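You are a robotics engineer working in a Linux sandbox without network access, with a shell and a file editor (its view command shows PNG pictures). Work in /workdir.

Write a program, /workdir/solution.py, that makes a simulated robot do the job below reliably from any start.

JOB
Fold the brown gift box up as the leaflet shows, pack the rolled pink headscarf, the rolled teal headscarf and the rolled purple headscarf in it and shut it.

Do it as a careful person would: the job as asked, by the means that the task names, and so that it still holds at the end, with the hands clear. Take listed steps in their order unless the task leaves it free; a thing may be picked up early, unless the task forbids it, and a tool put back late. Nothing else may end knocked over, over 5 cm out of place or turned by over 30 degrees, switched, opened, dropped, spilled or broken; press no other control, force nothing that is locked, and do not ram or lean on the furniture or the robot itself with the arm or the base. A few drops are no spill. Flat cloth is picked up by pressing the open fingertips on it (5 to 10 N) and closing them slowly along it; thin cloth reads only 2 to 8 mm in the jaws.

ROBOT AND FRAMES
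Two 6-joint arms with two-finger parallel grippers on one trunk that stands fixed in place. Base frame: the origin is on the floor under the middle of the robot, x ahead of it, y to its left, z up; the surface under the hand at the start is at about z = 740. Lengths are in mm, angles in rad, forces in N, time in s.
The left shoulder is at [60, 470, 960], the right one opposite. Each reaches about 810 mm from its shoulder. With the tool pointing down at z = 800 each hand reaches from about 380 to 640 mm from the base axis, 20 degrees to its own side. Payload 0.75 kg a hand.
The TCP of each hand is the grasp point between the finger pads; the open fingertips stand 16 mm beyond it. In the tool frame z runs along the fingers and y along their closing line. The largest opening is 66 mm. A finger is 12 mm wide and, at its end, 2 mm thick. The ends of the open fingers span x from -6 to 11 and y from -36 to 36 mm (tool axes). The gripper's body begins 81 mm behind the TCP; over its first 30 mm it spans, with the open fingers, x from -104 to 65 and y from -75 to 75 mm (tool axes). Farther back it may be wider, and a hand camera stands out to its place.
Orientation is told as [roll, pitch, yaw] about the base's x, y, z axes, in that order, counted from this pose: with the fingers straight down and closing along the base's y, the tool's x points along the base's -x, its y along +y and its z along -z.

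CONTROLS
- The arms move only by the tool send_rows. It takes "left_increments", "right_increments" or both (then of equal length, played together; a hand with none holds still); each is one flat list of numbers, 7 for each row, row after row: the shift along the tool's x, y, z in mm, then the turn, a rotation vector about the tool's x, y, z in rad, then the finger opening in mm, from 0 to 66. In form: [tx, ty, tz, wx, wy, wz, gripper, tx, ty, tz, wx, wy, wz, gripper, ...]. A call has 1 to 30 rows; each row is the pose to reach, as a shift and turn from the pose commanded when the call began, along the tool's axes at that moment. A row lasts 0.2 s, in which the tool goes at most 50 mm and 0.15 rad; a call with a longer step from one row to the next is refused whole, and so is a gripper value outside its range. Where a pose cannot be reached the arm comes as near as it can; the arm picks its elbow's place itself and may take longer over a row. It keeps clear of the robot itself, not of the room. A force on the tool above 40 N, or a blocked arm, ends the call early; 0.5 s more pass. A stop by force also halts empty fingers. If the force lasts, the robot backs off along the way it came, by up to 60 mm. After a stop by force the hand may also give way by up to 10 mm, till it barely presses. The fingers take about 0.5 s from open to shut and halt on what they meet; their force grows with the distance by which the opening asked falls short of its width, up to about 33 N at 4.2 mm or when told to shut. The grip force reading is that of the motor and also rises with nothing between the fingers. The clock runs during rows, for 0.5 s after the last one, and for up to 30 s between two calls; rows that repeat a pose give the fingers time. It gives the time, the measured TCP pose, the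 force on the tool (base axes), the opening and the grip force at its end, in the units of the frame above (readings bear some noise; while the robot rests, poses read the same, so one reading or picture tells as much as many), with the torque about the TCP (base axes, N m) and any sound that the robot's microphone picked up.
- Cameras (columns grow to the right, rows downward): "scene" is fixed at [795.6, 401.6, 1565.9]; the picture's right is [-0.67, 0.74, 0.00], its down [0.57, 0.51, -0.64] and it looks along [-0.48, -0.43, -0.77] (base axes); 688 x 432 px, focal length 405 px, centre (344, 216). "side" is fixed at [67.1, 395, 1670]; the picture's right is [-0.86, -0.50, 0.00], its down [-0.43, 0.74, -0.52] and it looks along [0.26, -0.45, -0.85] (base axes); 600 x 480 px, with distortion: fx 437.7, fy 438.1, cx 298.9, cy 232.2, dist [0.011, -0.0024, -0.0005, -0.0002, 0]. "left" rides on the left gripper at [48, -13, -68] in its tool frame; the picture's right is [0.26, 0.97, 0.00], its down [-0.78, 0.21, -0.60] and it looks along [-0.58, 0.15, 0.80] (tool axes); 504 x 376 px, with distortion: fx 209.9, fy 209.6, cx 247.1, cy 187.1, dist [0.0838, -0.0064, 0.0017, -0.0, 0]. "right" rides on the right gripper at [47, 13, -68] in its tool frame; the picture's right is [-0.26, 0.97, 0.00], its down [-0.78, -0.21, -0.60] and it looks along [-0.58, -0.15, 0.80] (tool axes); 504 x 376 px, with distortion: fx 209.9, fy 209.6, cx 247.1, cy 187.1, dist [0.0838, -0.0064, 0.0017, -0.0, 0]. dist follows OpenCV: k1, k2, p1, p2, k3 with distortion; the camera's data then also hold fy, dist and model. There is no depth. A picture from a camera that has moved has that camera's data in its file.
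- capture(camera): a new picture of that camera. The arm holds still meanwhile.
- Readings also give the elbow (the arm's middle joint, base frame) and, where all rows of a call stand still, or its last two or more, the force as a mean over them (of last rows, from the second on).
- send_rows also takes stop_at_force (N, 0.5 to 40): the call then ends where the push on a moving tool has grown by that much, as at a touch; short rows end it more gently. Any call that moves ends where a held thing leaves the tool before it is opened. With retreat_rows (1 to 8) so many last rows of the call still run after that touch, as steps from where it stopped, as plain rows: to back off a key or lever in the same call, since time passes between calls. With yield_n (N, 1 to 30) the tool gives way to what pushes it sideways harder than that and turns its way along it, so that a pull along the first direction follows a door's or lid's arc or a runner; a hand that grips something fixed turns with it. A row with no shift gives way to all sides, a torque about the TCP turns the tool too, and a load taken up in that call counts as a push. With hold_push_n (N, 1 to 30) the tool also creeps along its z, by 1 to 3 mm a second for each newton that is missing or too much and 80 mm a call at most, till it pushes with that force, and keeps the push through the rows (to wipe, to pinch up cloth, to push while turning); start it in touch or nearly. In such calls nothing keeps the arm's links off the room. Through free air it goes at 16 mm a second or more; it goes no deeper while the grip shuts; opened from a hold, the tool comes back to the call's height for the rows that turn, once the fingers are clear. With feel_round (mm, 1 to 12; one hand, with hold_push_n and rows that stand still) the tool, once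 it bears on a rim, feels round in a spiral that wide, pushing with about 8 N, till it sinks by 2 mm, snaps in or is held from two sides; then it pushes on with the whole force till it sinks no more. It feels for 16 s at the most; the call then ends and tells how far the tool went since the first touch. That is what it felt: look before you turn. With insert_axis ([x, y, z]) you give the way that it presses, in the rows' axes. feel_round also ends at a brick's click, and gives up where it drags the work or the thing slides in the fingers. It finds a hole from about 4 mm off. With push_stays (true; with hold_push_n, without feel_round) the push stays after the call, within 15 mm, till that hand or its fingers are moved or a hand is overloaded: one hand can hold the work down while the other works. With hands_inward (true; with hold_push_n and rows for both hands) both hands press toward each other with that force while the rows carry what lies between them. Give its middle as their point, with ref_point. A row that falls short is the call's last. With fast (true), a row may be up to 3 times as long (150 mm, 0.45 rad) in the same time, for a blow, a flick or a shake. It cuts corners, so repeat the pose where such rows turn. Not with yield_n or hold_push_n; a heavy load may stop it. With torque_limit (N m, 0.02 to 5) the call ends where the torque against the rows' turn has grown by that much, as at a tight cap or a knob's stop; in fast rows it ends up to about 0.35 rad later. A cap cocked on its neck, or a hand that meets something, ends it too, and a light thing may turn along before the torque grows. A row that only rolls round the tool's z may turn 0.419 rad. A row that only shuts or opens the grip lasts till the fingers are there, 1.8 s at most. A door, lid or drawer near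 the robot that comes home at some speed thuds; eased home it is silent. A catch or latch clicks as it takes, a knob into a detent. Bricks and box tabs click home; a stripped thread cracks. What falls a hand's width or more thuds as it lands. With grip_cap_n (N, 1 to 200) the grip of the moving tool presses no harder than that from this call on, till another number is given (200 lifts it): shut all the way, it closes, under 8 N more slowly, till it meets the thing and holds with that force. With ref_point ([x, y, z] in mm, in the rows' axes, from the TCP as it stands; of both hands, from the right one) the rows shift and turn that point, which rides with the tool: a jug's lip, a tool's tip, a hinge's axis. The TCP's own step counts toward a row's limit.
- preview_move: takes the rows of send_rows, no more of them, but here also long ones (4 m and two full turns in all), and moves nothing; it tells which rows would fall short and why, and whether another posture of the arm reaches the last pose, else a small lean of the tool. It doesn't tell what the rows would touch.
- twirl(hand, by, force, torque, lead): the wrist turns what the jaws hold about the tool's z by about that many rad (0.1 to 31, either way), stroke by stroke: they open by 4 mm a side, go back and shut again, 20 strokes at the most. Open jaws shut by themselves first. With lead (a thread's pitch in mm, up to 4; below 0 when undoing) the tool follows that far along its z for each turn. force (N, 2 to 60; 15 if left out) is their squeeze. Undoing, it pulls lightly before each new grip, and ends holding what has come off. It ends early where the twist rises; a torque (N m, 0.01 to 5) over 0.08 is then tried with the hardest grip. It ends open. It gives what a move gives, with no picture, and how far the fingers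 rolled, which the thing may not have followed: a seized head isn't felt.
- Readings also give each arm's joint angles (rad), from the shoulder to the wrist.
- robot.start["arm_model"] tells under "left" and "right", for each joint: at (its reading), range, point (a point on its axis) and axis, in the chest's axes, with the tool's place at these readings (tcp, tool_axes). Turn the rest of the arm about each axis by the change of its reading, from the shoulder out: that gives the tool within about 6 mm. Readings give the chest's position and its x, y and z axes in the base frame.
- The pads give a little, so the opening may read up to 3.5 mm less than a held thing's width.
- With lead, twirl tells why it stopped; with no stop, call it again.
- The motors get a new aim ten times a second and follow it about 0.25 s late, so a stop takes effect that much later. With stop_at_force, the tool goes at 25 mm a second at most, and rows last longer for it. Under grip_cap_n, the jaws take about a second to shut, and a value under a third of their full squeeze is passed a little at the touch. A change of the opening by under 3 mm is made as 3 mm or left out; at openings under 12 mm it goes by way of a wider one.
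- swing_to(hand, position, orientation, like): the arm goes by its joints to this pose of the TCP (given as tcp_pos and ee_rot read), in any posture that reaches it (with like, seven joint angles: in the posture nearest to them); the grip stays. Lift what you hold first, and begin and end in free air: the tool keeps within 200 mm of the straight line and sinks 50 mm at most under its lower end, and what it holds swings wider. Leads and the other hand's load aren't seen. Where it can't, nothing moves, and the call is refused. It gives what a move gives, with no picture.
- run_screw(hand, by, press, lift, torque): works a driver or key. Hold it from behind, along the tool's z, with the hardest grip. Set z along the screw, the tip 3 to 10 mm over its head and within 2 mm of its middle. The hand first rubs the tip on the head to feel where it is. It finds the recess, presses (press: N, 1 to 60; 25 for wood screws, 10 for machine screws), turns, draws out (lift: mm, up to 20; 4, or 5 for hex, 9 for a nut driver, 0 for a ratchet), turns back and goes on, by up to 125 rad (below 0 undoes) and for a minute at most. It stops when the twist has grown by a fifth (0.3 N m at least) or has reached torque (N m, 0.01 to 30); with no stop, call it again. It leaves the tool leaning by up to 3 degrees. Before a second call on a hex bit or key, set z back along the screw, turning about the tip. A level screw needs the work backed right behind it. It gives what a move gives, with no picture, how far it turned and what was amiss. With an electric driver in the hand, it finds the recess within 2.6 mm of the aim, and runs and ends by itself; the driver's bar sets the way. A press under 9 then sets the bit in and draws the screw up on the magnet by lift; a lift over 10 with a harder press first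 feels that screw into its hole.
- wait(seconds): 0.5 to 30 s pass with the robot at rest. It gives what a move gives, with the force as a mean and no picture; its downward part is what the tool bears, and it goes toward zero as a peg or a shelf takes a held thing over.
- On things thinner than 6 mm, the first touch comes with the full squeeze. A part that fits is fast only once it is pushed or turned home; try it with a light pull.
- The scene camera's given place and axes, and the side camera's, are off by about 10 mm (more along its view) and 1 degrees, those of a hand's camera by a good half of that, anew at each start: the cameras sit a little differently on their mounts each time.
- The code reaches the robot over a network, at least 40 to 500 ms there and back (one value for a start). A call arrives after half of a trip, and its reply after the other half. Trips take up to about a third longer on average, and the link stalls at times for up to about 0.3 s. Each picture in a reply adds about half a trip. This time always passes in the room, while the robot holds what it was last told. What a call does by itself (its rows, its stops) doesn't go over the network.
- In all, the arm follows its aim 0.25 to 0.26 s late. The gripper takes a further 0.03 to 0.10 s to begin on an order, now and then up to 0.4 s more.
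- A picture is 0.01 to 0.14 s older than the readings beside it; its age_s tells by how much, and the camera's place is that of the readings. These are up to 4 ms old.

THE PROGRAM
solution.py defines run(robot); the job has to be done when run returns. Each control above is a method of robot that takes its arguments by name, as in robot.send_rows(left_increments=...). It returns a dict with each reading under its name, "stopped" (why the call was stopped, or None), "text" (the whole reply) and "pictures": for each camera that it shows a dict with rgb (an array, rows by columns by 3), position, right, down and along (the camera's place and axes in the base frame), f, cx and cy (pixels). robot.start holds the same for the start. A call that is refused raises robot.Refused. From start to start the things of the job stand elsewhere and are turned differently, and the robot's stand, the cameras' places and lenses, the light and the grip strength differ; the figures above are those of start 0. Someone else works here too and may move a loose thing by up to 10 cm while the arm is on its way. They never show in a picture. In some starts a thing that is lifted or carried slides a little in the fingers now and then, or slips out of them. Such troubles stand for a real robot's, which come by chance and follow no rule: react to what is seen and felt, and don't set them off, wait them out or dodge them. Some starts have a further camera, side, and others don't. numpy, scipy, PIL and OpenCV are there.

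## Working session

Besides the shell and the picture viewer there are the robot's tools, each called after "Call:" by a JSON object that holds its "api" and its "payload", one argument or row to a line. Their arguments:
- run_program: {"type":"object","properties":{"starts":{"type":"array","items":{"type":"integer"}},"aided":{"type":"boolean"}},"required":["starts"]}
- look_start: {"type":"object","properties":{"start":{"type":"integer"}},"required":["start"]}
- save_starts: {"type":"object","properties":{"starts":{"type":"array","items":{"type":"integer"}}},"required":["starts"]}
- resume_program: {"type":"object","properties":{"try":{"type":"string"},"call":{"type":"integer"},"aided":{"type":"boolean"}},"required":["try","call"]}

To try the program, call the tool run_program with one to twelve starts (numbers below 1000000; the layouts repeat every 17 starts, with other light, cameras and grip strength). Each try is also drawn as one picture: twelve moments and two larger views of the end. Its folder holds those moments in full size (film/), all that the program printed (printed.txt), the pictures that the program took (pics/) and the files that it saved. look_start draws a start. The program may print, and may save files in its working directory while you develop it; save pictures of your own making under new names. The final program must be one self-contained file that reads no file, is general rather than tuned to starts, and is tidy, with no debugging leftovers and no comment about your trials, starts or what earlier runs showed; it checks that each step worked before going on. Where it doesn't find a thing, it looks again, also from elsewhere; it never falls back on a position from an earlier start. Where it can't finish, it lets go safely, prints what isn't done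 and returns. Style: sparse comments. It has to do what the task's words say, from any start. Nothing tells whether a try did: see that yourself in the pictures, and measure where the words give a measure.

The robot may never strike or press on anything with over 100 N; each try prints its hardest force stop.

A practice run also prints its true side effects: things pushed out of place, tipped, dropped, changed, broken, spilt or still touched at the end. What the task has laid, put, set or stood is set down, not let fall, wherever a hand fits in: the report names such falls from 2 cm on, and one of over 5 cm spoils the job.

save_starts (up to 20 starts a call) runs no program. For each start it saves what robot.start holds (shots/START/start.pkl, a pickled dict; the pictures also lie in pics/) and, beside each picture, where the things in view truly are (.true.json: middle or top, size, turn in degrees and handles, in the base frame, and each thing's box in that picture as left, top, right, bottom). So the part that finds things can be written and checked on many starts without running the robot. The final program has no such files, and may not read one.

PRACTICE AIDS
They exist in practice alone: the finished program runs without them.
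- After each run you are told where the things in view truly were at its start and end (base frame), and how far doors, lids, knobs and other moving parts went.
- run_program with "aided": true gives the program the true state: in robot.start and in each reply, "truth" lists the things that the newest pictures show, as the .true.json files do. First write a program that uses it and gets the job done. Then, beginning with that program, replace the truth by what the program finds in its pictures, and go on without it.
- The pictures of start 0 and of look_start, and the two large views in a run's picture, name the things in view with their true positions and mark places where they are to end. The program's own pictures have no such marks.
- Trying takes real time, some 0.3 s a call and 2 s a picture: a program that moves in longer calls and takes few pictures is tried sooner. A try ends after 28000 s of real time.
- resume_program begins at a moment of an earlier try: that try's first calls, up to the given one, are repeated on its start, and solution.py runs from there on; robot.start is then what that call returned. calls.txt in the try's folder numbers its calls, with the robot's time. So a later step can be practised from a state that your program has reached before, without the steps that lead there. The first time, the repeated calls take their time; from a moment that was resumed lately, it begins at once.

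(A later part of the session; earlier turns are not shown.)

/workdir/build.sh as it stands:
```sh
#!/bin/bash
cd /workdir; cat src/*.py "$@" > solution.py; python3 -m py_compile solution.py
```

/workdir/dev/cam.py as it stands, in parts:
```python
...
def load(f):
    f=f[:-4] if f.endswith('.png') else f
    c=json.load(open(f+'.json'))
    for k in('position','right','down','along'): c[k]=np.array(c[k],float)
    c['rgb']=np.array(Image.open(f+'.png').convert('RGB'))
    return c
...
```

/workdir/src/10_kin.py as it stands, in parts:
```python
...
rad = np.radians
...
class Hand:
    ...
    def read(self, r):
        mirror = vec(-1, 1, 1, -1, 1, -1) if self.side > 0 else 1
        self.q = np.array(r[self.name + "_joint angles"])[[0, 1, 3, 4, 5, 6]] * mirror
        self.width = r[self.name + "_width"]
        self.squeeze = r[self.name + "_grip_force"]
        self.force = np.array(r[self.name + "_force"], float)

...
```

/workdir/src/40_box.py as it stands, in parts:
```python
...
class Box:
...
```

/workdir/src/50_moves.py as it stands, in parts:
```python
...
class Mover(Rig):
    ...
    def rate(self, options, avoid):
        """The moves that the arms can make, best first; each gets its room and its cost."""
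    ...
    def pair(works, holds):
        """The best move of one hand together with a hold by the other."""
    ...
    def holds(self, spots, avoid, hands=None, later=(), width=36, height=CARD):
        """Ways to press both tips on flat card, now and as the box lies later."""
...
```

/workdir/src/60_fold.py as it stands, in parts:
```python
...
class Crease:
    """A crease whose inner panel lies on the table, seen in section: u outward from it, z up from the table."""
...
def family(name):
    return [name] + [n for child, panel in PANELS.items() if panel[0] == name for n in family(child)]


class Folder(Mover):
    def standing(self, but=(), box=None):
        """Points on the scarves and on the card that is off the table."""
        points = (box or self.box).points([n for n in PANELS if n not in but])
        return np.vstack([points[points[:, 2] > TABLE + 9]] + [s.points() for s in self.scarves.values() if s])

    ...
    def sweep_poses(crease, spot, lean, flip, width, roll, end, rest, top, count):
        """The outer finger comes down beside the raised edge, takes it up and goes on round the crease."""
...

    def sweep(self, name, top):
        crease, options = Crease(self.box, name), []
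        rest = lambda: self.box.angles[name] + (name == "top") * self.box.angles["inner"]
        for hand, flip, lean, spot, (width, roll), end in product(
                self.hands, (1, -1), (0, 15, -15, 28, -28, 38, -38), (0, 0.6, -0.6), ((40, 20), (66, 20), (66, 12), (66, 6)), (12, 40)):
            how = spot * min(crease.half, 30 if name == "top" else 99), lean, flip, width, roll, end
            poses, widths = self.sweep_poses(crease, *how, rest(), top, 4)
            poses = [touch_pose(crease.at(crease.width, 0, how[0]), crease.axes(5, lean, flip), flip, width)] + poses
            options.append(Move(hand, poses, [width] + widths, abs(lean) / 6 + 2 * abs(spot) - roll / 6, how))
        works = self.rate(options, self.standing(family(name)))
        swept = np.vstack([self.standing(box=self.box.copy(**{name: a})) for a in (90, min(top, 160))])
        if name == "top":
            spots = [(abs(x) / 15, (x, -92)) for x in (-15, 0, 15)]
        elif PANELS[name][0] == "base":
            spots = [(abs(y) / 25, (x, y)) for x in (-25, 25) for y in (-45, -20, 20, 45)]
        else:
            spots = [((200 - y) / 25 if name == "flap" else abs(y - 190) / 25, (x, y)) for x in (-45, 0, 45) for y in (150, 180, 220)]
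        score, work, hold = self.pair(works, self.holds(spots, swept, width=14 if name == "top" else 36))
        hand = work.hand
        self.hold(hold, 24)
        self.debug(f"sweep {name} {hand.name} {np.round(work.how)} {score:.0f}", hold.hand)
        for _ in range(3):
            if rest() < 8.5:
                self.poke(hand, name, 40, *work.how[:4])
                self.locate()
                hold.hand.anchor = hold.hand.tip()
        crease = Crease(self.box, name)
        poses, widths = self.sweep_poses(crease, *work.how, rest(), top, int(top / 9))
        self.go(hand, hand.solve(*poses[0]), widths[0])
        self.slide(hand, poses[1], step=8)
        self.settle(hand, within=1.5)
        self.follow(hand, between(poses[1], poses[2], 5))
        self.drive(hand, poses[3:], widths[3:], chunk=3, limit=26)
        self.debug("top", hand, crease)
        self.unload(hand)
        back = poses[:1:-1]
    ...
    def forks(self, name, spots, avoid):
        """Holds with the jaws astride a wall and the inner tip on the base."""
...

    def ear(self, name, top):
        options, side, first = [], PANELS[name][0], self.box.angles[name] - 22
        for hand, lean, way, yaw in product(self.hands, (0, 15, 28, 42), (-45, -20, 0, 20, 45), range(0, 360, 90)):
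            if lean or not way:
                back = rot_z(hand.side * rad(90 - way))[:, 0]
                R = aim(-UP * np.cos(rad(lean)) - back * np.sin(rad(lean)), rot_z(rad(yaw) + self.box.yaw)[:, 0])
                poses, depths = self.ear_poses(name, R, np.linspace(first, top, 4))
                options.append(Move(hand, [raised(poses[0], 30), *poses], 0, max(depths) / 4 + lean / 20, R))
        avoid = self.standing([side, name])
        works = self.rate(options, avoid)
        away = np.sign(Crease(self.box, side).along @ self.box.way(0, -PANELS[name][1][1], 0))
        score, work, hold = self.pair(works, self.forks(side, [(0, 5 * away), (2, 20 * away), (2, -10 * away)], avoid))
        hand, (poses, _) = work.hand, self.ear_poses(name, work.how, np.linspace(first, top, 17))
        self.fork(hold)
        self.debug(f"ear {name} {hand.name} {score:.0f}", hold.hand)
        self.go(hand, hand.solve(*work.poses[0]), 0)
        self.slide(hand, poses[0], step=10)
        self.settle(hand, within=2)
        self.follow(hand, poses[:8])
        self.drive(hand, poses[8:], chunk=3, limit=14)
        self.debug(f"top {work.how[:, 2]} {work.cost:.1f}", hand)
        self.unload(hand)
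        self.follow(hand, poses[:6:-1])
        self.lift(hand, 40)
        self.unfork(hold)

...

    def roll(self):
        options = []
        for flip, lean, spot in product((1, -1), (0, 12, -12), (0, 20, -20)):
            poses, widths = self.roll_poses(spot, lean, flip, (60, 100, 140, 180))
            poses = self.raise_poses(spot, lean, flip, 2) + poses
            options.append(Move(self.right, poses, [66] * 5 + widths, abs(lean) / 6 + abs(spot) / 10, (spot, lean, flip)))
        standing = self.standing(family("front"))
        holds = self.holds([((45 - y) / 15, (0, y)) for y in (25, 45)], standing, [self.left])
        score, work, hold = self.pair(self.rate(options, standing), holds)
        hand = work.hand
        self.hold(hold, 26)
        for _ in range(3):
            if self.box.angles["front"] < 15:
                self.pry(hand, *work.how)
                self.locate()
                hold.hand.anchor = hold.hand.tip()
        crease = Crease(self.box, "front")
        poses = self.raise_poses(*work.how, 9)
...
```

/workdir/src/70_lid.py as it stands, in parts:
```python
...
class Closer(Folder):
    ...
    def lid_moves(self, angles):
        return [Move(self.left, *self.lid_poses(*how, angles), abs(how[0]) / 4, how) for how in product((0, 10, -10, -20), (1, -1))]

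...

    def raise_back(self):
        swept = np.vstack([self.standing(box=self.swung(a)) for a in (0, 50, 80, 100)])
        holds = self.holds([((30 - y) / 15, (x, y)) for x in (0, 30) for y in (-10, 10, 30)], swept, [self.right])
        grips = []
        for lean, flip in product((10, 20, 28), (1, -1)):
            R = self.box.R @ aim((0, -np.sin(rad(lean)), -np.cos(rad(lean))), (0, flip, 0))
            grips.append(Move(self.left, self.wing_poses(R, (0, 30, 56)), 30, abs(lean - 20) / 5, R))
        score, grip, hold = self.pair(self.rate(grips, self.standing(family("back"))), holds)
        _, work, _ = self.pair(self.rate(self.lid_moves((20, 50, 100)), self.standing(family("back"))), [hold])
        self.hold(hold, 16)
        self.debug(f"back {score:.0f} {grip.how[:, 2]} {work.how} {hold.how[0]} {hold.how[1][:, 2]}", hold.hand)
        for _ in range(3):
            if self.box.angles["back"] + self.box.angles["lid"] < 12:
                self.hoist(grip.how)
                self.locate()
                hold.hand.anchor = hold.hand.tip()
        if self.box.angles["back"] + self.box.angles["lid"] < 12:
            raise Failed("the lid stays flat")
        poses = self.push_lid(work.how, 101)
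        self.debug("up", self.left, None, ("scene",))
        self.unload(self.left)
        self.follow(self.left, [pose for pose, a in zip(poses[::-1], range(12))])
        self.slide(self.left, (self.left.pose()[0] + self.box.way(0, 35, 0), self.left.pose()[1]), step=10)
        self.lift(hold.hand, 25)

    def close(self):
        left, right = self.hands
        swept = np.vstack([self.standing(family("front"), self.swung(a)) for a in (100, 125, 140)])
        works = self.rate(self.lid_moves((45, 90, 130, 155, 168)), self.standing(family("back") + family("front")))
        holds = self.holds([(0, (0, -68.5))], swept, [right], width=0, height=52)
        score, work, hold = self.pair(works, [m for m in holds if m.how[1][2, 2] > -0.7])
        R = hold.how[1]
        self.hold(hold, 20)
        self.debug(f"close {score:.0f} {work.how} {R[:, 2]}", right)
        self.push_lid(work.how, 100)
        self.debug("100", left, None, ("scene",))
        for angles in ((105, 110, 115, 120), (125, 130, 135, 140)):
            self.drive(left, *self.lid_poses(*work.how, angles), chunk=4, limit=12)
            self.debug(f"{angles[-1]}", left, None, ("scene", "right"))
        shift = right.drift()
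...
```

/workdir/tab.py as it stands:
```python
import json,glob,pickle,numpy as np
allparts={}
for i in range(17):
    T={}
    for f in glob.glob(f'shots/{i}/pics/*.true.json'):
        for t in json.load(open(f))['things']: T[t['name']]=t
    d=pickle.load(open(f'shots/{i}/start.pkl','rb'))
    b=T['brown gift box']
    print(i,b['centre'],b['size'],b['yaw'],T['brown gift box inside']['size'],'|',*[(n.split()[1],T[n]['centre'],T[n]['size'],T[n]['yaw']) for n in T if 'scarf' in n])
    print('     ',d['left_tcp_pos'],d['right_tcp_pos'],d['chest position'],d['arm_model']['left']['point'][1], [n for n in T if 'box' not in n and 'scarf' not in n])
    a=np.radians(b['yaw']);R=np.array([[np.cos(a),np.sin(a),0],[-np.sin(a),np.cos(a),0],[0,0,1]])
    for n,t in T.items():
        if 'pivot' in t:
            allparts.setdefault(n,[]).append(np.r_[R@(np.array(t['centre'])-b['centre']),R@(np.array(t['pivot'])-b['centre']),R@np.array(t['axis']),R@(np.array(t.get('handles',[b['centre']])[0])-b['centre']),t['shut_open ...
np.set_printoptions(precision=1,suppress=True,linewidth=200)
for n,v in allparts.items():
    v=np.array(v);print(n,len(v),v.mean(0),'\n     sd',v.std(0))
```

Call:
{"api": "resume_program", "payload": {
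  "try": "041_start4",
  "call": 691,
  "aided": true
}}

```text
start 4: the program ran to its end; ended at 910 s after 83 calls; force stops 0; side effects: none; picture: runs/042_start4/film.png
truly, at the start (base frame, mm): brown gift box middle [401.0, -42.0, 741.0], turned 0.0 degrees; rolled pink headscarf middle [529.0, 325.0, 752.0], turned 117.0 degrees; brown gift box inside top [401.0, -40.0, 743.0], turned 0.0 degrees; rolled teal headscarf middle [333.0, -296.0, 752.0], turned -114.0 degrees; rolled purple headscarf middle [509.0, -291.0, 752.0], turned -111.0 degrees; brown gift box left back ear middle [280.0, 53.0, 741.0], turned to 0.0 degrees (shut 90.0, open 0.0); brown gift box left lid wing middle [290.0, 147.0, 741.0], turned to 0.0 degrees (shut 90.0, open 0.0); brown gift box inner wall middle [401.0, -192.0, 741.0], turned to -0.0 degrees (shut 90.0, open 0.0); brown gift box wall top middle [401.0, -165.0, 741.0], turned to -0.0 degrees (shut 90.0, open 0.0); brown gift box left side middle [280.0, -42.0, 741.0], turned to 0.0 degrees (shut 90.0, open 0.0); brown gift box front wall middle [401.0, -137.0, 741.0], turned to -0.0 degrees (shut 90.0, open 0.0); brown gift box back wall middle [401.0, 54.0, 741.0], turned to -0.0 degrees (shut 90.0, open 0.0); brown gift box left front ear middle [281.0, -139.0, 741.0], turned to -0.0 degrees (shut 90.0, open 0.0); brown gift box lid middle [400.0, 145.0, 741.0], turned to -0.0 degrees (shut 90.0, open 0.0); brown gift box lid flap middle [400.0, 231.0, 741.0], turned to 0.0 degrees (shut 90.0, open 0.0); brown gift box right front ear middle [522.0, -139.0, 741.0], turned to -0.0 degrees (shut 90.0, open 0.0)
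truly, at the end (base frame, mm): brown gift box middle [384.0, -106.0, 742.0], turned 1.0 degrees; rolled pink headscarf middle [529.0, 325.0, 752.0], turned 117.0 degrees; brown gift box inside top [384.0, -105.0, 743.0], turned 1.0 degrees; rolled teal headscarf middle [333.0, -296.0, 752.0], turned -114.0 degrees; rolled purple headscarf middle [509.0, -291.0, 752.0], turned -111.0 degrees; brown gift box wall top middle [385.0, -175.0, 790.0], turned to 83.0 degrees (shut 90.0, open 0.0); brown gift box front wall middle [385.0, -178.0, 766.0], turned to 89.5 degrees (shut 90.0, open 0.0); brown gift box inner wall middle [385.0, -172.0, 767.0], turned to 97.5 degrees (shut 90.0, open 0.0); brown gift box lid flap middle [385.0, -167.0, 763.0], turned to 82.7 degrees (shut 90.0, open 0.0); brown gift box left side middle [287.0, -108.0, 766.0], turned to 89.7 degrees (shut 90.0, open 0.0); brown gift box left lid wing middle [292.0, -103.0, 768.0], turned to 89.4 degrees (shut 90.0, open 0.0); brown gift box lid middle [384.0, -99.0, 786.0], turned to 95.3 degrees (shut 90.0, open 0.0); brown gift box right lid wing middle [476.0, -100.0, 768.0], turned to 88.7 degrees (shut 90.0, open 0.0); brown gift box right side middle [480.0, -105.0, 766.0], turned to 89.7 degrees (shut 90.0, open 0.0); brown gift box left back ear middle [313.0, -39.0, 766.0], turned to 89.4 degrees (shut 90.0, open 0.0); brown gift box back wall middle [383.0, -34.0, 766.0], turned to 87.5 degrees (shut 90.0, open 0.0)
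truly, parts that move: brown gift box left back ear turns from 90 (shut) to 0 (open) degrees: 0 at the start, 0 to 90 on the way, 89.4 at the end; brown gift box left lid wing turns from 90 (shut) to 0 (open) degrees: 0 at the start, 0 to 172 on the way, 89.4 at the end; brown gift box inner wall turns from 90 (shut) to 0 (open) degrees: -0 at the start, -0 to 98.1 on the way, 97.5 at the end; brown gift box wall top turns from 90 (shut) to 0 (open) degrees: -0 at the start, -0 to 83 on the way, 83 at the end; brown gift box left side turns from 90 (shut) to 0 (open) degrees: 0 at the start, 0 to 89.7 on the way, 89.7 at the end; brown gift box front wall turns from 90 (shut) to 0 (open) degrees: -0 at the start, -0 to 90.5 on the way, 89.5 at the end; brown gift box back wall turns from 90 (shut) to 0 (open) degrees: -0 at the start, -1.7 to 90.5 on the way, 87.5 at the end; brown gift box left front ear turns from 90 (shut) to 0 (open) degrees: -0 at the start, -0 to -0 on the way, -0 at the end
close 10 (0, 1) [-0.   0.7 -0.7] w0.0/0 g20 F[ 0.7 -0.9 16. ] [386.0, -103.0, 742.0] 1.0  {'back ear+': 83.9}
100 w7.0/6 g0 F[-1.8  4.9  0.4] d[-1.3 -0.9] H[ 1.3 -3.3 15.1] [386.0, -103.0, 742.0] 1.0  {'lid': 10.3, 'back': 90.5, 'back ear+': 90.0, 'back ear-': 90.0}
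120 w66.1/66 g0 F[0.9 0.4 2.7] d[-1.2 -0.8] H[ 1.2 -0.9 14.4] [386.0, -103.0, 741.0] 1.0  {'lid': 28.7}
140 w66.1/66 g0 F[-1.3  3.5  4.7] d[-0.7 -1.1] H[-0.1 -1.7 15.1] [386.0, -103.0, 741.0] 1.0  {'lid': 49.0}
155 w54.9/52 g0 F[-1.8  4.1  4.5] [386.0, -105.0, 741.0] 1.0  {'lid': 61.9}
155 58 m1.0 1.8 L[2.2 0.1 0.1] w0.0/0 g20 F[ 0.4 -3.3  1.6] [386.0, -105.0, 741.0] 1.0  {'flap': 58.0, 'lid': 64.4}
155 69 m1.8 2.3 L[ 0.9  1.2 -0.6] w0.0/0 g21 F[-1.1 -4.   2.8] [385.0, -105.0, 742.0] 1.0  {'flap': 70.6}
155 80 m1.8 2.0 L[0.4 2.2 0.7] w0.0/0 g20 F[-2.5 -4.4  3.3] [385.0, -106.0, 741.0] 1.0  {'flap': 73.5}
155 91 m1.3 1.8 L[-0.6  5.7  3.1] w0.0/0 g20 F[-3.5 -7.5  4.4] [385.0, -106.0, 741.0] 1.0  {'flap': 86.1, 'back': 88.6, 'lid': 66.3}
155 102 m1.1 2.9 L[2.3 3.3 0.2] w0.0/0 g21 F[-2.1 -8.7  2. ] [386.0, -106.0, 741.0] 1.0  {'flap': 95.9, 'back': 87.5, 'lid': 67.5}
158 102 m1.4 2.6 L[-3.8 10.8  3.2] w0.0/0 g21 F[-0.4 -5.4  2.5] [385.0, -105.0, 741.0] 1.0  {'flap': 99.6, 'lid': 69.8}
161 102 m0.8 2.3 L[-2.5  9.8  2.3] w0.0/0 g20 F[ 0.5 -5.5  1.2] [385.0, -105.0, 741.0] 1.0  {'flap': 101.7, 'lid': 72.3}
164 102 m2.5 1.7 L[-3.2 10.1  1.6] w0.0/0 g21 F[ 0.3 -4.7  0.9] [384.0, -105.0, 741.0] 1.0  {'back': 88.9, 'lid': 74.8}
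167 100 m3.8 1.0 L[ 3.1 -2.   1. ] w0.0/0 g20 F[-0.6 -5.  -0.4] [384.0, -106.0, 741.0] 1.0  {'flap': 100.3, 'back': 90.0, 'lid': 76.0}
off w52.4/52 g1 F[-0.9  0.8  4.2] [384.0, -106.0, 741.0] 1.0  {'back': 86.4, 'lid': 82.9, 'flap': 92.2}
pressed w0.0/0 g21 F[-0.1  2.  10.2] [384.0, -106.0, 741.0] 1.0  {'top': 83.0, 'flap': 82.8, 'back': 87.7, 'lid': 95.2}
left off w0.0/0 g20 F[ 1.1  1.3 10.8] [384.0, -106.0, 741.0] 1.0  {}
free w52.1/52 g0 F[ 3.  -4.  -1.4] [384.0, -106.0, 742.0] 1.0  {}
end [384.0, -106.0, 742.0] 1.0  {}
```

View /workdir/runs/042_start4/film.png

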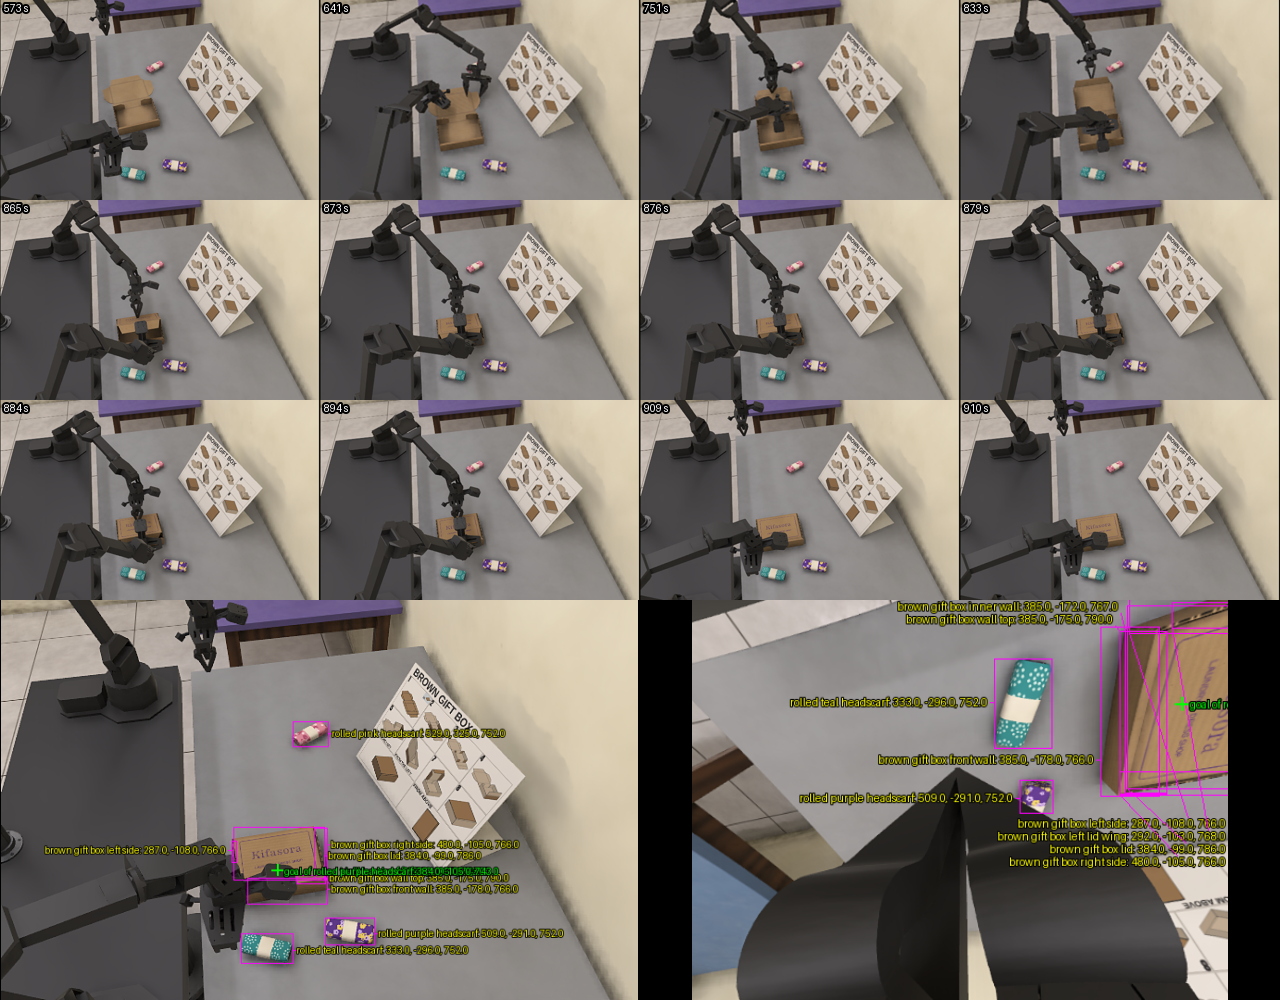

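```bash
cd /workdir; mkdir -p backup && cp -r src backup/src_042
```

```text
(no output)
```

```bash
cd /workdir && python3 tab.py | cut -c1-220; python3 - <<'E'
import pickle,numpy as np,cv2
ims=[]
for k in range(17):
    s=pickle.load(open(f'shots/{k}/start.pkl','rb')); d=s['pictures']['scene']
    R=np.stack([d[x] for x in ('right','down','along')],1); p=np.array(d['position'])
    X,Y=np.meshgrid(np.arange(900,50,-3.),np.arange(600,-600,-3.),indexing='ij')
    c=(np.stack([X,Y,X*0+740],-1)-p)@R
    u=d['cx']+d['f']*c[...,0]/c[...,2]; v=d['cy']+d['f']*c[...,1]/c[...,2]
    im=cv2.remap(np.ascontiguousarray(d['rgb']),u.astype('f4'),v.astype('f4'),cv2.INTER_LINEAR)
    for x in (200,400,600): cv2.line(im,(0,(900-x)//3),(12,(900-x)//3),(255,0,0),1)
    cv2.putText(im,f"{k} {p.round().astype(int)} {'S' if 'side' in s['pictures'] else ''}",(2,14),0,.5,(255,255,0),1); ims.append(im)
ims+= [ims[0]*0]*3
cv2.imwrite('/tmp/m.png',np.vstack([np.hstack(ims[i:i+4]) for i in range(0,20,4)])[...,::-1])
E
```

```text
0 [334.0, -100.0, 741.0] [193.0, 143.0, 3.0] -28.0 [166.0, 106.0] | ('pink', [261.0, 216.0, 752.0], [42.0, 100.0, 25.0], -75.0) ('teal', [259.0, -351.0, 752.0], [42.0, 100.0, 25.0], -34.0) ('purple', [251.0, -489.0, 752.
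      [283.6, -45.9, 940.2] [345.8, -420.3, 1010.0] [0.0, -0.0, 959.9] [60.0, 470.0, 0.0] []
1 [429.0, -18.0, 741.0] [193.0, 143.0, 3.0] 26.0 [166.0, 106.0] | ('pink', [577.0, 264.0, 752.0], [42.0, 100.0, 25.0], -117.0) ('teal', [471.0, -277.0, 752.0], [42.0, 100.0, 25.0], -117.0) ('purple', [470.0, -380.0, 752.
      [344.0, 80.4, 1023.3] [347.0, -231.9, 1010.7] [0.1, 0.0, 960.0] [60.0, 470.0, 0.0] []
2 [367.0, -38.0, 741.0] [193.0, 143.0, 3.0] 21.0 [166.0, 106.0] | ('pink', [448.0, 391.0, 752.0], [42.0, 100.0, 25.0], 31.0) ('teal', [455.0, -275.0, 752.0], [42.0, 100.0, 25.0], -55.0) ('purple', [302.0, -424.0, 752.0],
      [344.4, 78.6, 1020.9] [345.2, -235.7, 1068.0] [-0.2, 0.1, 960.0] [60.0, 470.0, 0.0] []
3 [420.0, -2.0, 741.0] [193.0, 143.0, 3.0] -22.0 [166.0, 106.0] | ('pink', [492.0, 395.0, 752.0], [42.0, 100.0, 25.0], -177.0) ('teal', [320.0, -252.0, 752.0], [42.0, 100.0, 25.0], -74.0) ('purple', [427.0, -358.0, 752.0
      [276.0, 87.4, 1069.2] [305.6, -178.2, 1061.5] [-0.0, -0.2, 960.1] [60.0, 470.0, 0.0] []
4 [401.0, -42.0, 741.0] [193.0, 143.0, 3.0] 0.0 [166.0, 106.0] | ('pink', [529.0, 325.0, 752.0], [42.0, 100.0, 25.0], 117.0) ('teal', [333.0, -296.0, 752.0], [42.0, 100.0, 25.0], -114.0) ('purple', [509.0, -291.0, 752.0]
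      [279.4, 76.0, 1058.4] [345.6, -235.2, 1067.9] [-0.1, -0.1, 960.2] [60.0, 470.0, 0.0] []
5 [417.0, 102.0, 741.0] [193.0, 143.0, 3.0] -23.0 [166.0, 106.0] | ('pink', [274.0, 485.0, 752.0], [42.0, 100.0, 25.0], -68.0) ('teal', [419.0, -175.0, 752.0], [42.0, 100.0, 25.0], -46.0) ('purple', [298.0, -226.0, 752.0
      [414.0, 294.2, 973.7] [338.9, -96.8, 993.3] [-0.1, -0.2, 959.8] [60.0, 470.0, 0.0] []
6 [347.0, -21.0, 741.0] [193.0, 143.0, 3.0] 36.0 [166.0, 106.0] | ('pink', [308.0, 334.0, 752.0], [42.0, 100.0, 25.0], -133.0) ('teal', [433.0, -248.0, 752.0], [42.0, 100.0, 25.0], -76.0) ('purple', [351.0, -356.0, 752.0
      [285.6, 45.5, 1044.9] [380.6, -246.4, 972.8] [-0.0, -0.0, 960.1] [60.0, 470.0, 0.0] []
7 [351.0, 27.0, 741.0] [193.0, 143.0, 3.0] -31.0 [166.0, 106.0] | ('pink', [354.0, 343.0, 752.0], [42.0, 100.0, 25.0], -96.0) ('teal', [464.0, -186.0, 752.0], [42.0, 100.0, 25.0], 139.0) ('purple', [253.0, -278.0, 752.0]
      [383.1, 164.1, 974.9] [377.7, -176.3, 983.1] [-0.0, -0.0, 959.7] [60.0, 470.0, 0.0] []
8 [288.0, -111.0, 741.0] [193.0, 143.0, 3.0] -29.0 [166.0, 106.0] | ('pink', [334.0, 419.0, 752.0], [42.0, 100.0, 25.0], 166.0) ('teal', [235.0, -334.0, 752.0], [42.0, 100.0, 25.0], 39.0) ('purple', [270.0, -491.0, 752.0
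      [352.8, 15.3, 1003.5] [367.5, -344.3, 990.9] [0.0, 0.0, 959.9] [60.0, 470.0, 0.0] []
9 [306.0, -66.0, 741.0] [193.0, 143.0, 3.0] -7.0 [166.0, 106.0] | ('pink', [235.0, 313.0, 752.0], [42.0, 100.0, 25.0], -174.0) ('teal', [362.0, -500.0, 752.0], [42.0, 100.0, 25.0], 115.0) ('purple', [225.0, -301.0, 752.0
      [287.6, -17.1, 994.3] [385.6, -405.3, 1010.2] [0.0, -0.0, 960.0] [60.0, 470.0, 0.0] []
10 [331.0, 49.0, 741.0] [193.0, 143.0, 3.0] 14.0 [166.0, 106.0] | ('pink', [363.0, 502.0, 752.0], [42.0, 100.0, 25.0], 67.0) ('teal', [625.0, -135.0, 752.0], [42.0, 100.0, 25.0], 173.0) ('purple', [479.0, -248.0, 752.0],
      [364.4, 204.9, 1029.7] [336.1, -105.1, 1033.0] [0.0, -0.0, 959.8] [60.0, 470.0, 0.0] []
11 [353.0, -73.0, 741.0] [193.0, 143.0, 3.0] 16.0 [166.0, 106.0] | ('pink', [255.0, 379.0, 752.0], [42.0, 100.0, 25.0], -149.0) ('teal', [381.0, -370.0, 752.0], [42.0, 100.0, 25.0], -35.0) ('purple', [311.0, -492.0, 752.
      [288.7, 2.5, 1054.5] [302.9, -330.8, 1000.2] [0.1, -0.1, 960.0] [60.0, 470.0, 0.0] []
12 [310.0, 6.0, 741.0] [193.0, 143.0, 3.0] 4.0 [166.0, 106.0] | ('pink', [338.0, 391.0, 752.0], [42.0, 100.0, 25.0], 83.0) ('teal', [415.0, -241.0, 752.0], [42.0, 100.0, 25.0], -125.0) ('purple', [325.0, -401.0, 752.0], 
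      [342.0, 87.2, 979.2] [353.9, -222.4, 1050.5] [0.1, 0.1, 960.0] [60.0, 470.0, 0.0] ['leaflet']
13 [267.0, -99.0, 741.0] [193.0, 143.0, 3.0] -49.0 [166.0, 106.0] | ('pink', [332.0, 211.0, 752.0], [42.0, 100.0, 25.0], -49.0) ('teal', [486.0, -410.0, 752.0], [42.0, 100.0, 25.0], 170.0) ('purple', [355.0, -387.0, 752.
      [288.1, -13.1, 984.8] [329.8, -433.2, 1052.1] [0.1, -0.1, 960.0] [60.0, 470.0, 0.0] []
14 [248.0, -14.0, 741.0] [193.0, 143.0, 3.0] -10.0 [166.0, 106.0] | ('pink', [344.0, 351.0, 752.0], [42.0, 100.0, 25.0], 117.0) ('teal', [341.0, -264.0, 752.0], [42.0, 100.0, 25.0], 95.0) ('purple', [259.0, -446.0, 752.0
      [350.3, 42.0, 1002.7] [392.7, -307.9, 1015.6] [-0.1, 0.2, 960.1] [60.0, 470.0, 0.0] ['leaflet']
15 [388.0, -32.0, 741.0] [193.0, 143.0, 3.0] -6.0 [166.0, 106.0] | ('pink', [487.0, 393.0, 752.0], [42.0, 100.0, 25.0], -19.0) ('teal', [522.0, -273.0, 752.0], [42.0, 100.0, 25.0], -21.0) ('purple', [415.0, -414.0, 752.0
      [347.3, 62.0, 1028.3] [406.7, -260.4, 970.7] [-0.0, 0.1, 960.0] [60.0, 470.0, 0.0] []
16 [422.0, -76.0, 741.0] [193.0, 143.0, 3.0] -13.0 [166.0, 106.0] | ('pink', [343.0, 285.0, 752.0], [42.0, 100.0, 25.0], 63.0) ('teal', [344.0, -321.0, 752.0], [42.0, 100.0, 25.0], 107.0) ('purple', [413.0, -450.0, 752.0
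      [349.8, 50.3, 1012.6] [432.4, -401.9, 1072.0] [0.2, 0.1, 960.1] [60.0, 470.0, 0.0] []
brown gift box left side 14 [-120.6    0.2    0.   -96.2    0.2    0.     0.     1.     0.     0.     0.     0.    90.     0. ] 
     sd [0.4 0.8 0.  0.4 0.7 0.  0.  0.  0.  0.  0.  0.  0.  0. ]
brown gift box left back ear 16 [-120.1   95.3    0.  -121.    68.3    0.     1.    -0.     0.  -110.5  115.9    0.    90.     0. ] 
     sd [0.6 0.7 0.  0.5 0.8 0.  0.  0.  0.  0.6 0.7 0.  0.  0. ]
brown gift box back wall 17 [ 0.3 95.8  0.   0.2 71.7  0.   1.  -0.   0.   0.   0.   0.  90.   0. ] 
     sd [0.6 0.5 0.  0.5 0.5 0.  0.  0.  0.  0.  0.  0.  0.  0. ]
brown gift box left front ear 13 [-120.5  -97.2    0.  -121.3  -68.     0.    -1.     0.     0.  -110.9 -120.     0.    90.     0. ] 
     sd [0.7 0.8 0.  0.5 0.8 0.  0.  0.  0.  0.8 0.8 0.  0.  0. ]
brown gift box front wall 15 [ -0.  -95.6   0.   -0.  -71.7   0.   -1.    0.    0.    0.    0.    0.   90.    0. ] 
     sd [0.7 0.4 0.  0.5 0.5 0.  0.  0.  0.  0.  0.  0.  0.  0. ]
brown gift box wall top 14 [  -0.2 -123.1    0.    -0.2 -119.5    0.    -1.     0.     0.     0.     0.     0.    90.     0. ] 
     sd [0.5 0.3 0.  0.5 0.5 0.  0.  0.  0.  0.  0.  0.  0.  0. ]
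brown gift box inner wall 13 [  -0.  -150.     0.    -0.1 -126.3    0.    -1.     0.     0.    -0.2 -165.5    0.    90.     0. ] 
     sd [0.8 0.5 0.  0.7 0.4 0.  0.  0.  0.  0.9 0.5 0.  0.  0. ]
brown gift box left lid wing 15 [-109.6  189.5    0.   -91.7  186.6    0.     0.     1.     0.  -123.7  200.7    0.    90.     0. ] 
     sd [1.1 0.7 0.  1.  0.8 0.  0.  0.  0.  1.  0.9 0.  0.  0. ]
brown gift box lid 17 [  0.2 186.2   0.    0.4 119.7   0.    1.   -0.    0.    0.    0.    0.   90.    0. ] 
     sd [1.1 0.5 0.  0.7 0.5 0.  0.  0.  0.  0.  0.  0.  0.  0. ]
brown gift box right side 10 [120.8  -0.1   0.   96.6  -0.    0.   -0.   -1.    0.    0.    0.    0.   90.    0. ] 
     sd [0.2 0.7 0.  0.5 0.6 0.  0.  0.  0.  0.  0.  0.  0.  0. ]
brown gift box right back ear 13 [120.7  95.    0.  121.5  67.9   0.    1.   -0.    0.  116.5 115.6   0.   90.    0. ] 
     sd [0.6 0.8 0.  0.6 0.7 0.  0.  0.  0.  0.6 0.8 0.  0.  0. ]
brown gift box lid flap 9 [ -0.2 272.5   0.   -0.1 252.7   0.    1.    0.    0.   -0.3 284.8   0.   90.    0. ] 
     sd [1.1 0.3 0.  1.1 0.5 0.  0.  0.  0.  1.2 0.4 0.  0.  0. ]
brown gift box right lid wing 10 [110.2 189.3   0.   92.3 186.3   0.   -0.   -1.    0.  124.2 200.2   0.   90.    0. ] 
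     sd [0.9 0.7 0.  0.8 0.6 0.  0.  0.  0.  1.1 0.9 0.  0.  0. ]
brown gift box right front ear 9 [ 120.6  -97.4    0.   121.3  -68.3    0.    -1.     0.     0.   116.1 -120.3    0.    90.     0. ] 
     sd [0.4 0.6 0.  0.3 0.6 0.  0.  0.  0.  0.4 0.4 0.  0.  0. ]
```

View /tmp/m.png

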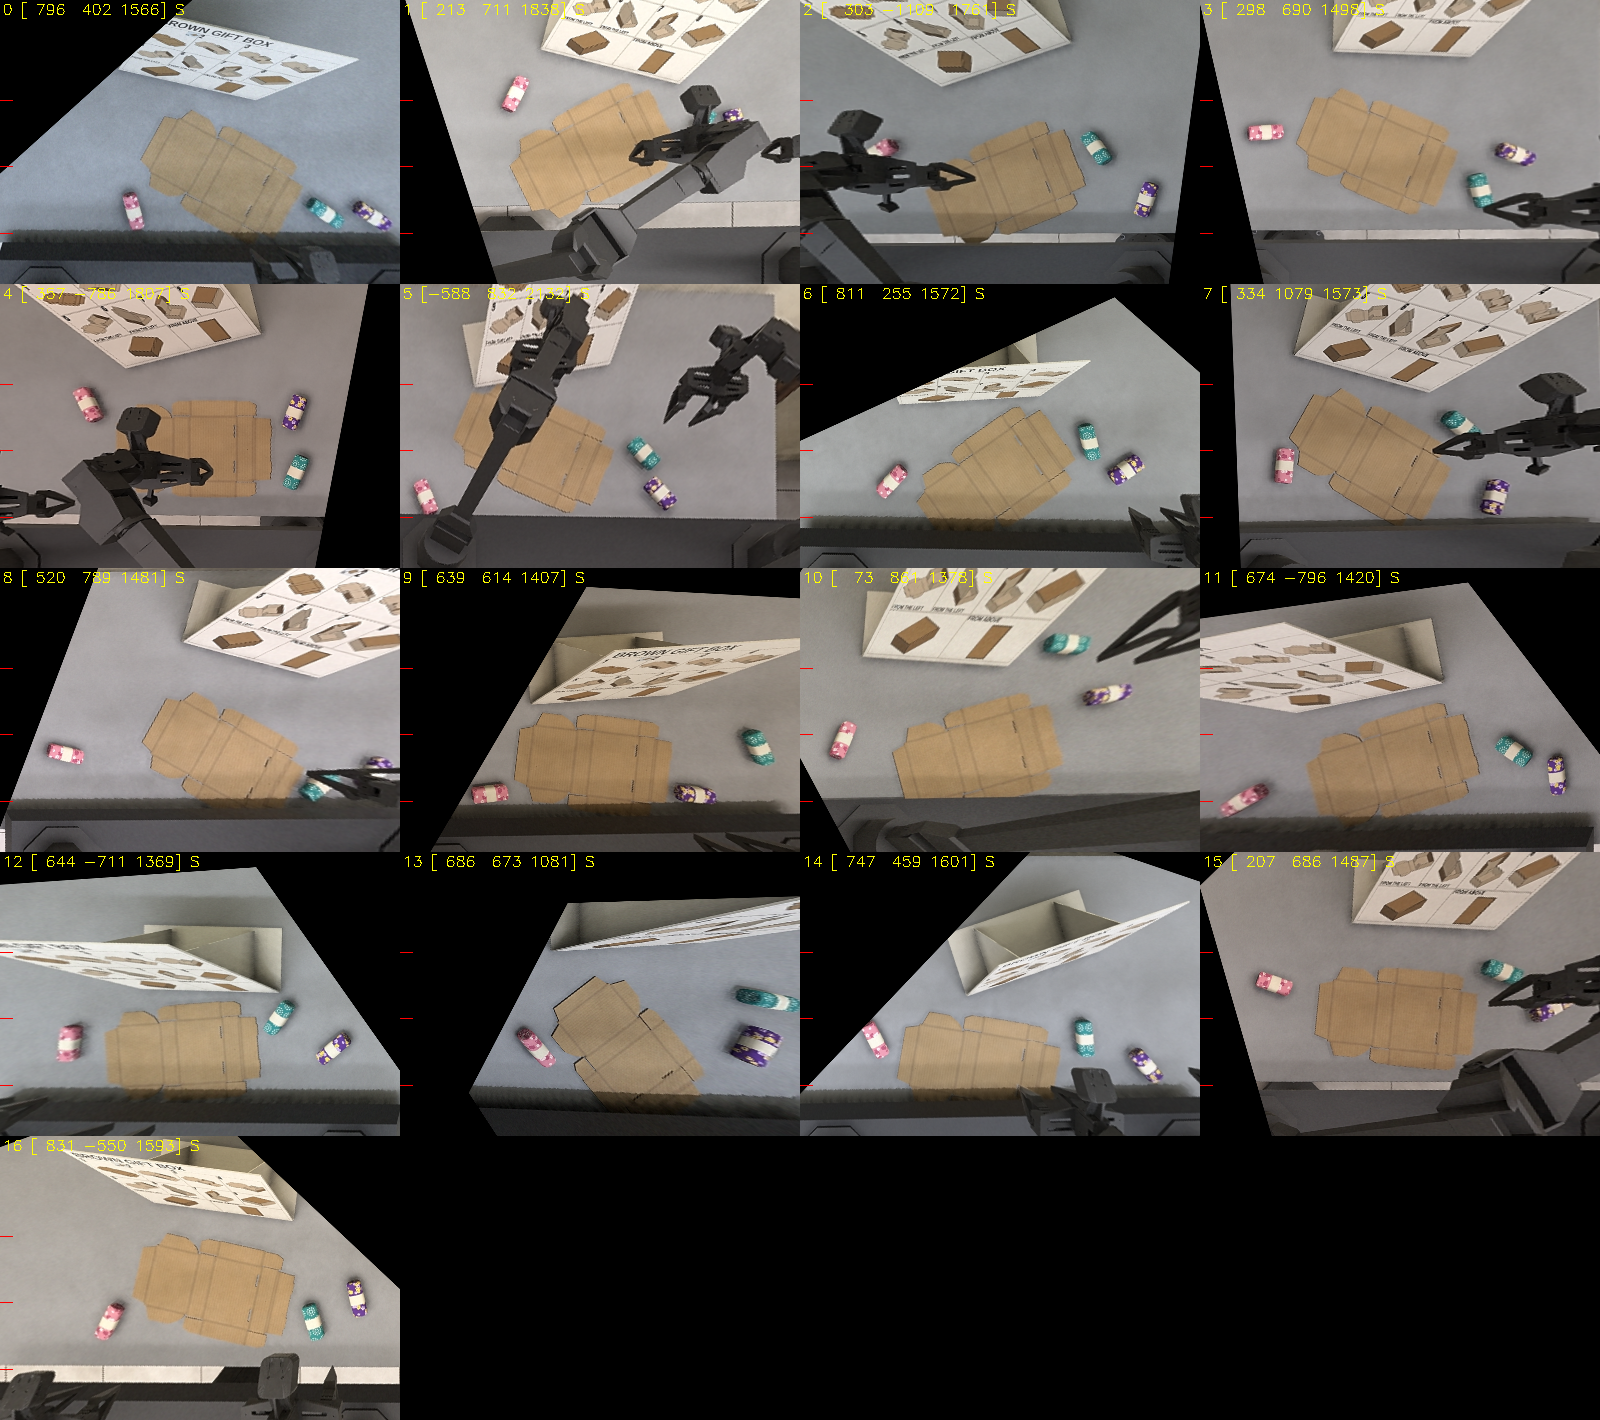

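```bash
cd /workdir && nproc && python3 - <<'E'
s=open('src/60_fold.py').read()
s=s.replace('''    def sweep(self, name, top):
        crease, options = Crease(self.box, name), []
        rest = lambda: self.box.angles[name] + (name == "top") * self.box.angles["inner"]
''','''    def rest(self, name):
        return self.box.angles[name] + self.box.angles.get({"top": "inner", "back": "lid"}.get(name), 0)

    def plan_sweep(self, name, top):
        crease, options = Crease(self.box, name), []
''').replace("self.sweep_poses(crease, *how, rest(), top, 4)","self.sweep_poses(crease, *how, self.rest(name), top, 4)")
s=s.replace('''        score, work, hold = self.pair(works, self.holds(spots, swept, width=14 if name == "top" else 36))
''','''        return self.pair(works, self.holds(spots, swept, width=14 if name == "top" else 36))

    def sweep(self, name, top):
        score, work, hold = self.plan_sweep(name, top)
''').replace("if rest() < 8.5","if self.rest(name) < 8.5").replace("*work.how, rest(), top","*work.how, self.rest(name), top")
s=s.replace('''    def ear(self, name, top):
''','''    def plan_ear(self, name, top):
''').replace('''        score, work, hold = self.pair(works, self.forks(side, [(0, 5 * away), (2, 20 * away), (2, -10 * away)], avoid))
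''','''        return self.pair(works, self.forks(side, [(0, 5 * away), (2, 20 * away), (2, -10 * away)], avoid))

    def ear(self, name, top):
        score, work, hold = self.plan_ear(name, top)
        first = self.box.angles[name] - 22
''')
s=s.replace('''    def roll(self):
''','''    def plan_roll(self):
''').replace('''        score, work, hold = self.pair(self.rate(options, standing), holds)
''','''        return self.pair(self.rate(options, standing), holds)

    def roll(self):
        score, work, hold = self.plan_roll()
''')
open('src/60_fold.py','w').write(s)
s=open('src/70_lid.py').read()
s=s.replace('''    def raise_back(self):
''','''    def plan_back(self):
''').replace('''        _, work, _ = self.pair(self.rate(self.lid_moves((20, 50, 100)), self.standing(family("back"))), [hold])
''','''        other, work, _ = self.pair(self.rate(self.lid_moves((20, 50, 100)), self.standing(family("back"))), [hold])
        return min(score, other), grip, work, hold

    def raise_back(self):
        score, grip, work, hold = self.plan_back()
''')
s=s.replace('''    def close(self):
        left, right = self.hands
''','''    def plan_close(self):
''').replace("swept, [right], width=0","swept, [self.right], width=0").replace('''        score, work, hold = self.pair(works, [m for m in holds if m.how[1][2, 2] > -0.7])
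''','''        return self.pair(works, [m for m in holds if m.how[1][2, 2] > -0.7])

    def close(self):
        left, right = self.hands
        score, work, hold = self.plan_close()
''')
open('src/70_lid.py','w').write(s)
E
./build.sh && cat > dev/maps.py <<'E'
import os; os.environ['OMP_NUM_THREADS']='1'; os.environ['OPENBLAS_NUM_THREADS']='1'
import sys, pickle, time, numpy as np, multiprocessing as mp
sys.path.insert(0,'/workdir'); from solution import *
class R: start = pickle.load(open('/workdir/shots/4/start.pkl','rb'))
job = Closer(R)
A={}; ST=[]
def st(label, f, **after):
    ST.append((label, f, dict(A))); A.update(after)
st('side+', lambda: job.plan_sweep('side+',155), **{'side+':86})
st('side-', lambda: job.plan_sweep('side-',155), **{'side-':86})
for e in ('front ear+','back ear+','front ear-','back ear-'): st(e, lambda e=e: job.plan_ear(e,158), **{e:83})
st('top', lambda: job.plan_sweep('top',108), top=60)
st('roll', lambda: job.plan_roll(), front=90, top=85, inner=95)
st('wing+', lambda: job.plan_sweep('wing+',176), **{'wing+':90})
st('wing-', lambda: job.plan_sweep('wing-',176), **{'wing-':90})
st('flap', lambda: job.plan_sweep('flap',98), flap=48)
st('back', lambda: job.plan_back(), back=37)
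st('close', lambda: job.plan_close())
def ev(a):
    i,x,y,yaw=a; job.box=Box(x,y,rad(yaw),ST[i][2]); t=time.time()
    try: r=ST[i][1](); return r[0], r[1].hand.name[0], time.time()-t
    except Failed: return -9,'-',time.time()-t
if __name__=='__main__':
    XS=(320,350,380,410); YS=(-120,-60,0,60,120); yaw=float(sys.argv[1])
    with mp.Pool() as P:
        for i,(l,_,_) in enumerate(ST):
            r=P.map(ev,[(i,x,y,yaw) for x in XS for y in YS])
            print(f'{l:11}', ' | '.join(' '.join(f'{s:2.0f}{h}' for s,h,_ in r[k*5:k*5+5]) for k in range(4)), f'{np.mean([t for *_,t in r]):.1f}s')
E
time python3 dev/maps.py 0
```

```text
2
side+       12r 10r  8l 10l 12l | 11r  9r  7l  9l 11l | 10r  7r  5l  7l 10l |  8r  6r  2l  6l  8l 1.4s
side-       -9- -9- -9- -9- -9- | -9- -9- -9- -9- -9- |  0l  0l  0l  0r  0r |  8r  9r  9l  9l  8l 1.8s
front ear+   4r  5r  5r  5r  5r | -9-  5r  5r  5r  5r | -9-  4r  5r  5r  3r | -9- -9-  4r  4r  1r 0.5s
back ear+    6l  6l  6l  6l -4l |  5l  6l  6l  6l -9- |  4l  5l  6l  4l -9- |  2l  5l  5l -9- -9- 0.4s
front ear-  -9- -9- -9- -9- -9- | -1r -1r -1r -1r -1r |  4r  4r  4r  4r  4r |  4r  4r  4r  4r  4r 0.8s
back ear-   -9- -9- -9- -9- -9- | -4l -4l -4l -4l -4l |  5l  5l  5l  5l  5l |  5l  5l  5l  5l  5l 0.8s
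top         -9- -9- -9- -9- -9- | -9- -9- -9- -9- -9- | -9- -9- -9- -9- -9- | -9- -9- -9- -9- -9- 2.5s
roll        -1r -1r -1r -1r -9- | -1r -1r -1r  1r -9- |  1r -1r  1r  1r -9- |  1r  1r  1r -9- -9- 0.1s
wing+       11l 13l  9l -9- -9- |  8l 12l  6l -9- -9- |  7l  9l  2l -9- -9- |  6l  7l -9- -9- -9- 1.4s
wing-       -9- -9- -9- -9- -9- | -9- -9- -9- -9- -9- |  3l  3r -2l -9- -9- |  5r  4l -9- -9- -9- 1.4s
flap        13l 13l 12l -9- -9- | 13l 13l 10l -9- -9- | 13l 13l  5l -9- -9- | 13l 12l -9- -9- -9- 1.3s
back         5l  5l  5l  5l  5l |  8l  8l  8l  8l  8l | 10l 10l 10l 10l  8l | 10l 10l 10l 10l -1l 0.4s
close       10l 10l 10l 10l 10l | 10l 10l 10l 10l 10l | 10l 10l 10l 10l 10l | 10l 10l 10l 10l 10l 0.1s
real	2m19.375s
user	4m17.575s
sys	0m0.467s
```

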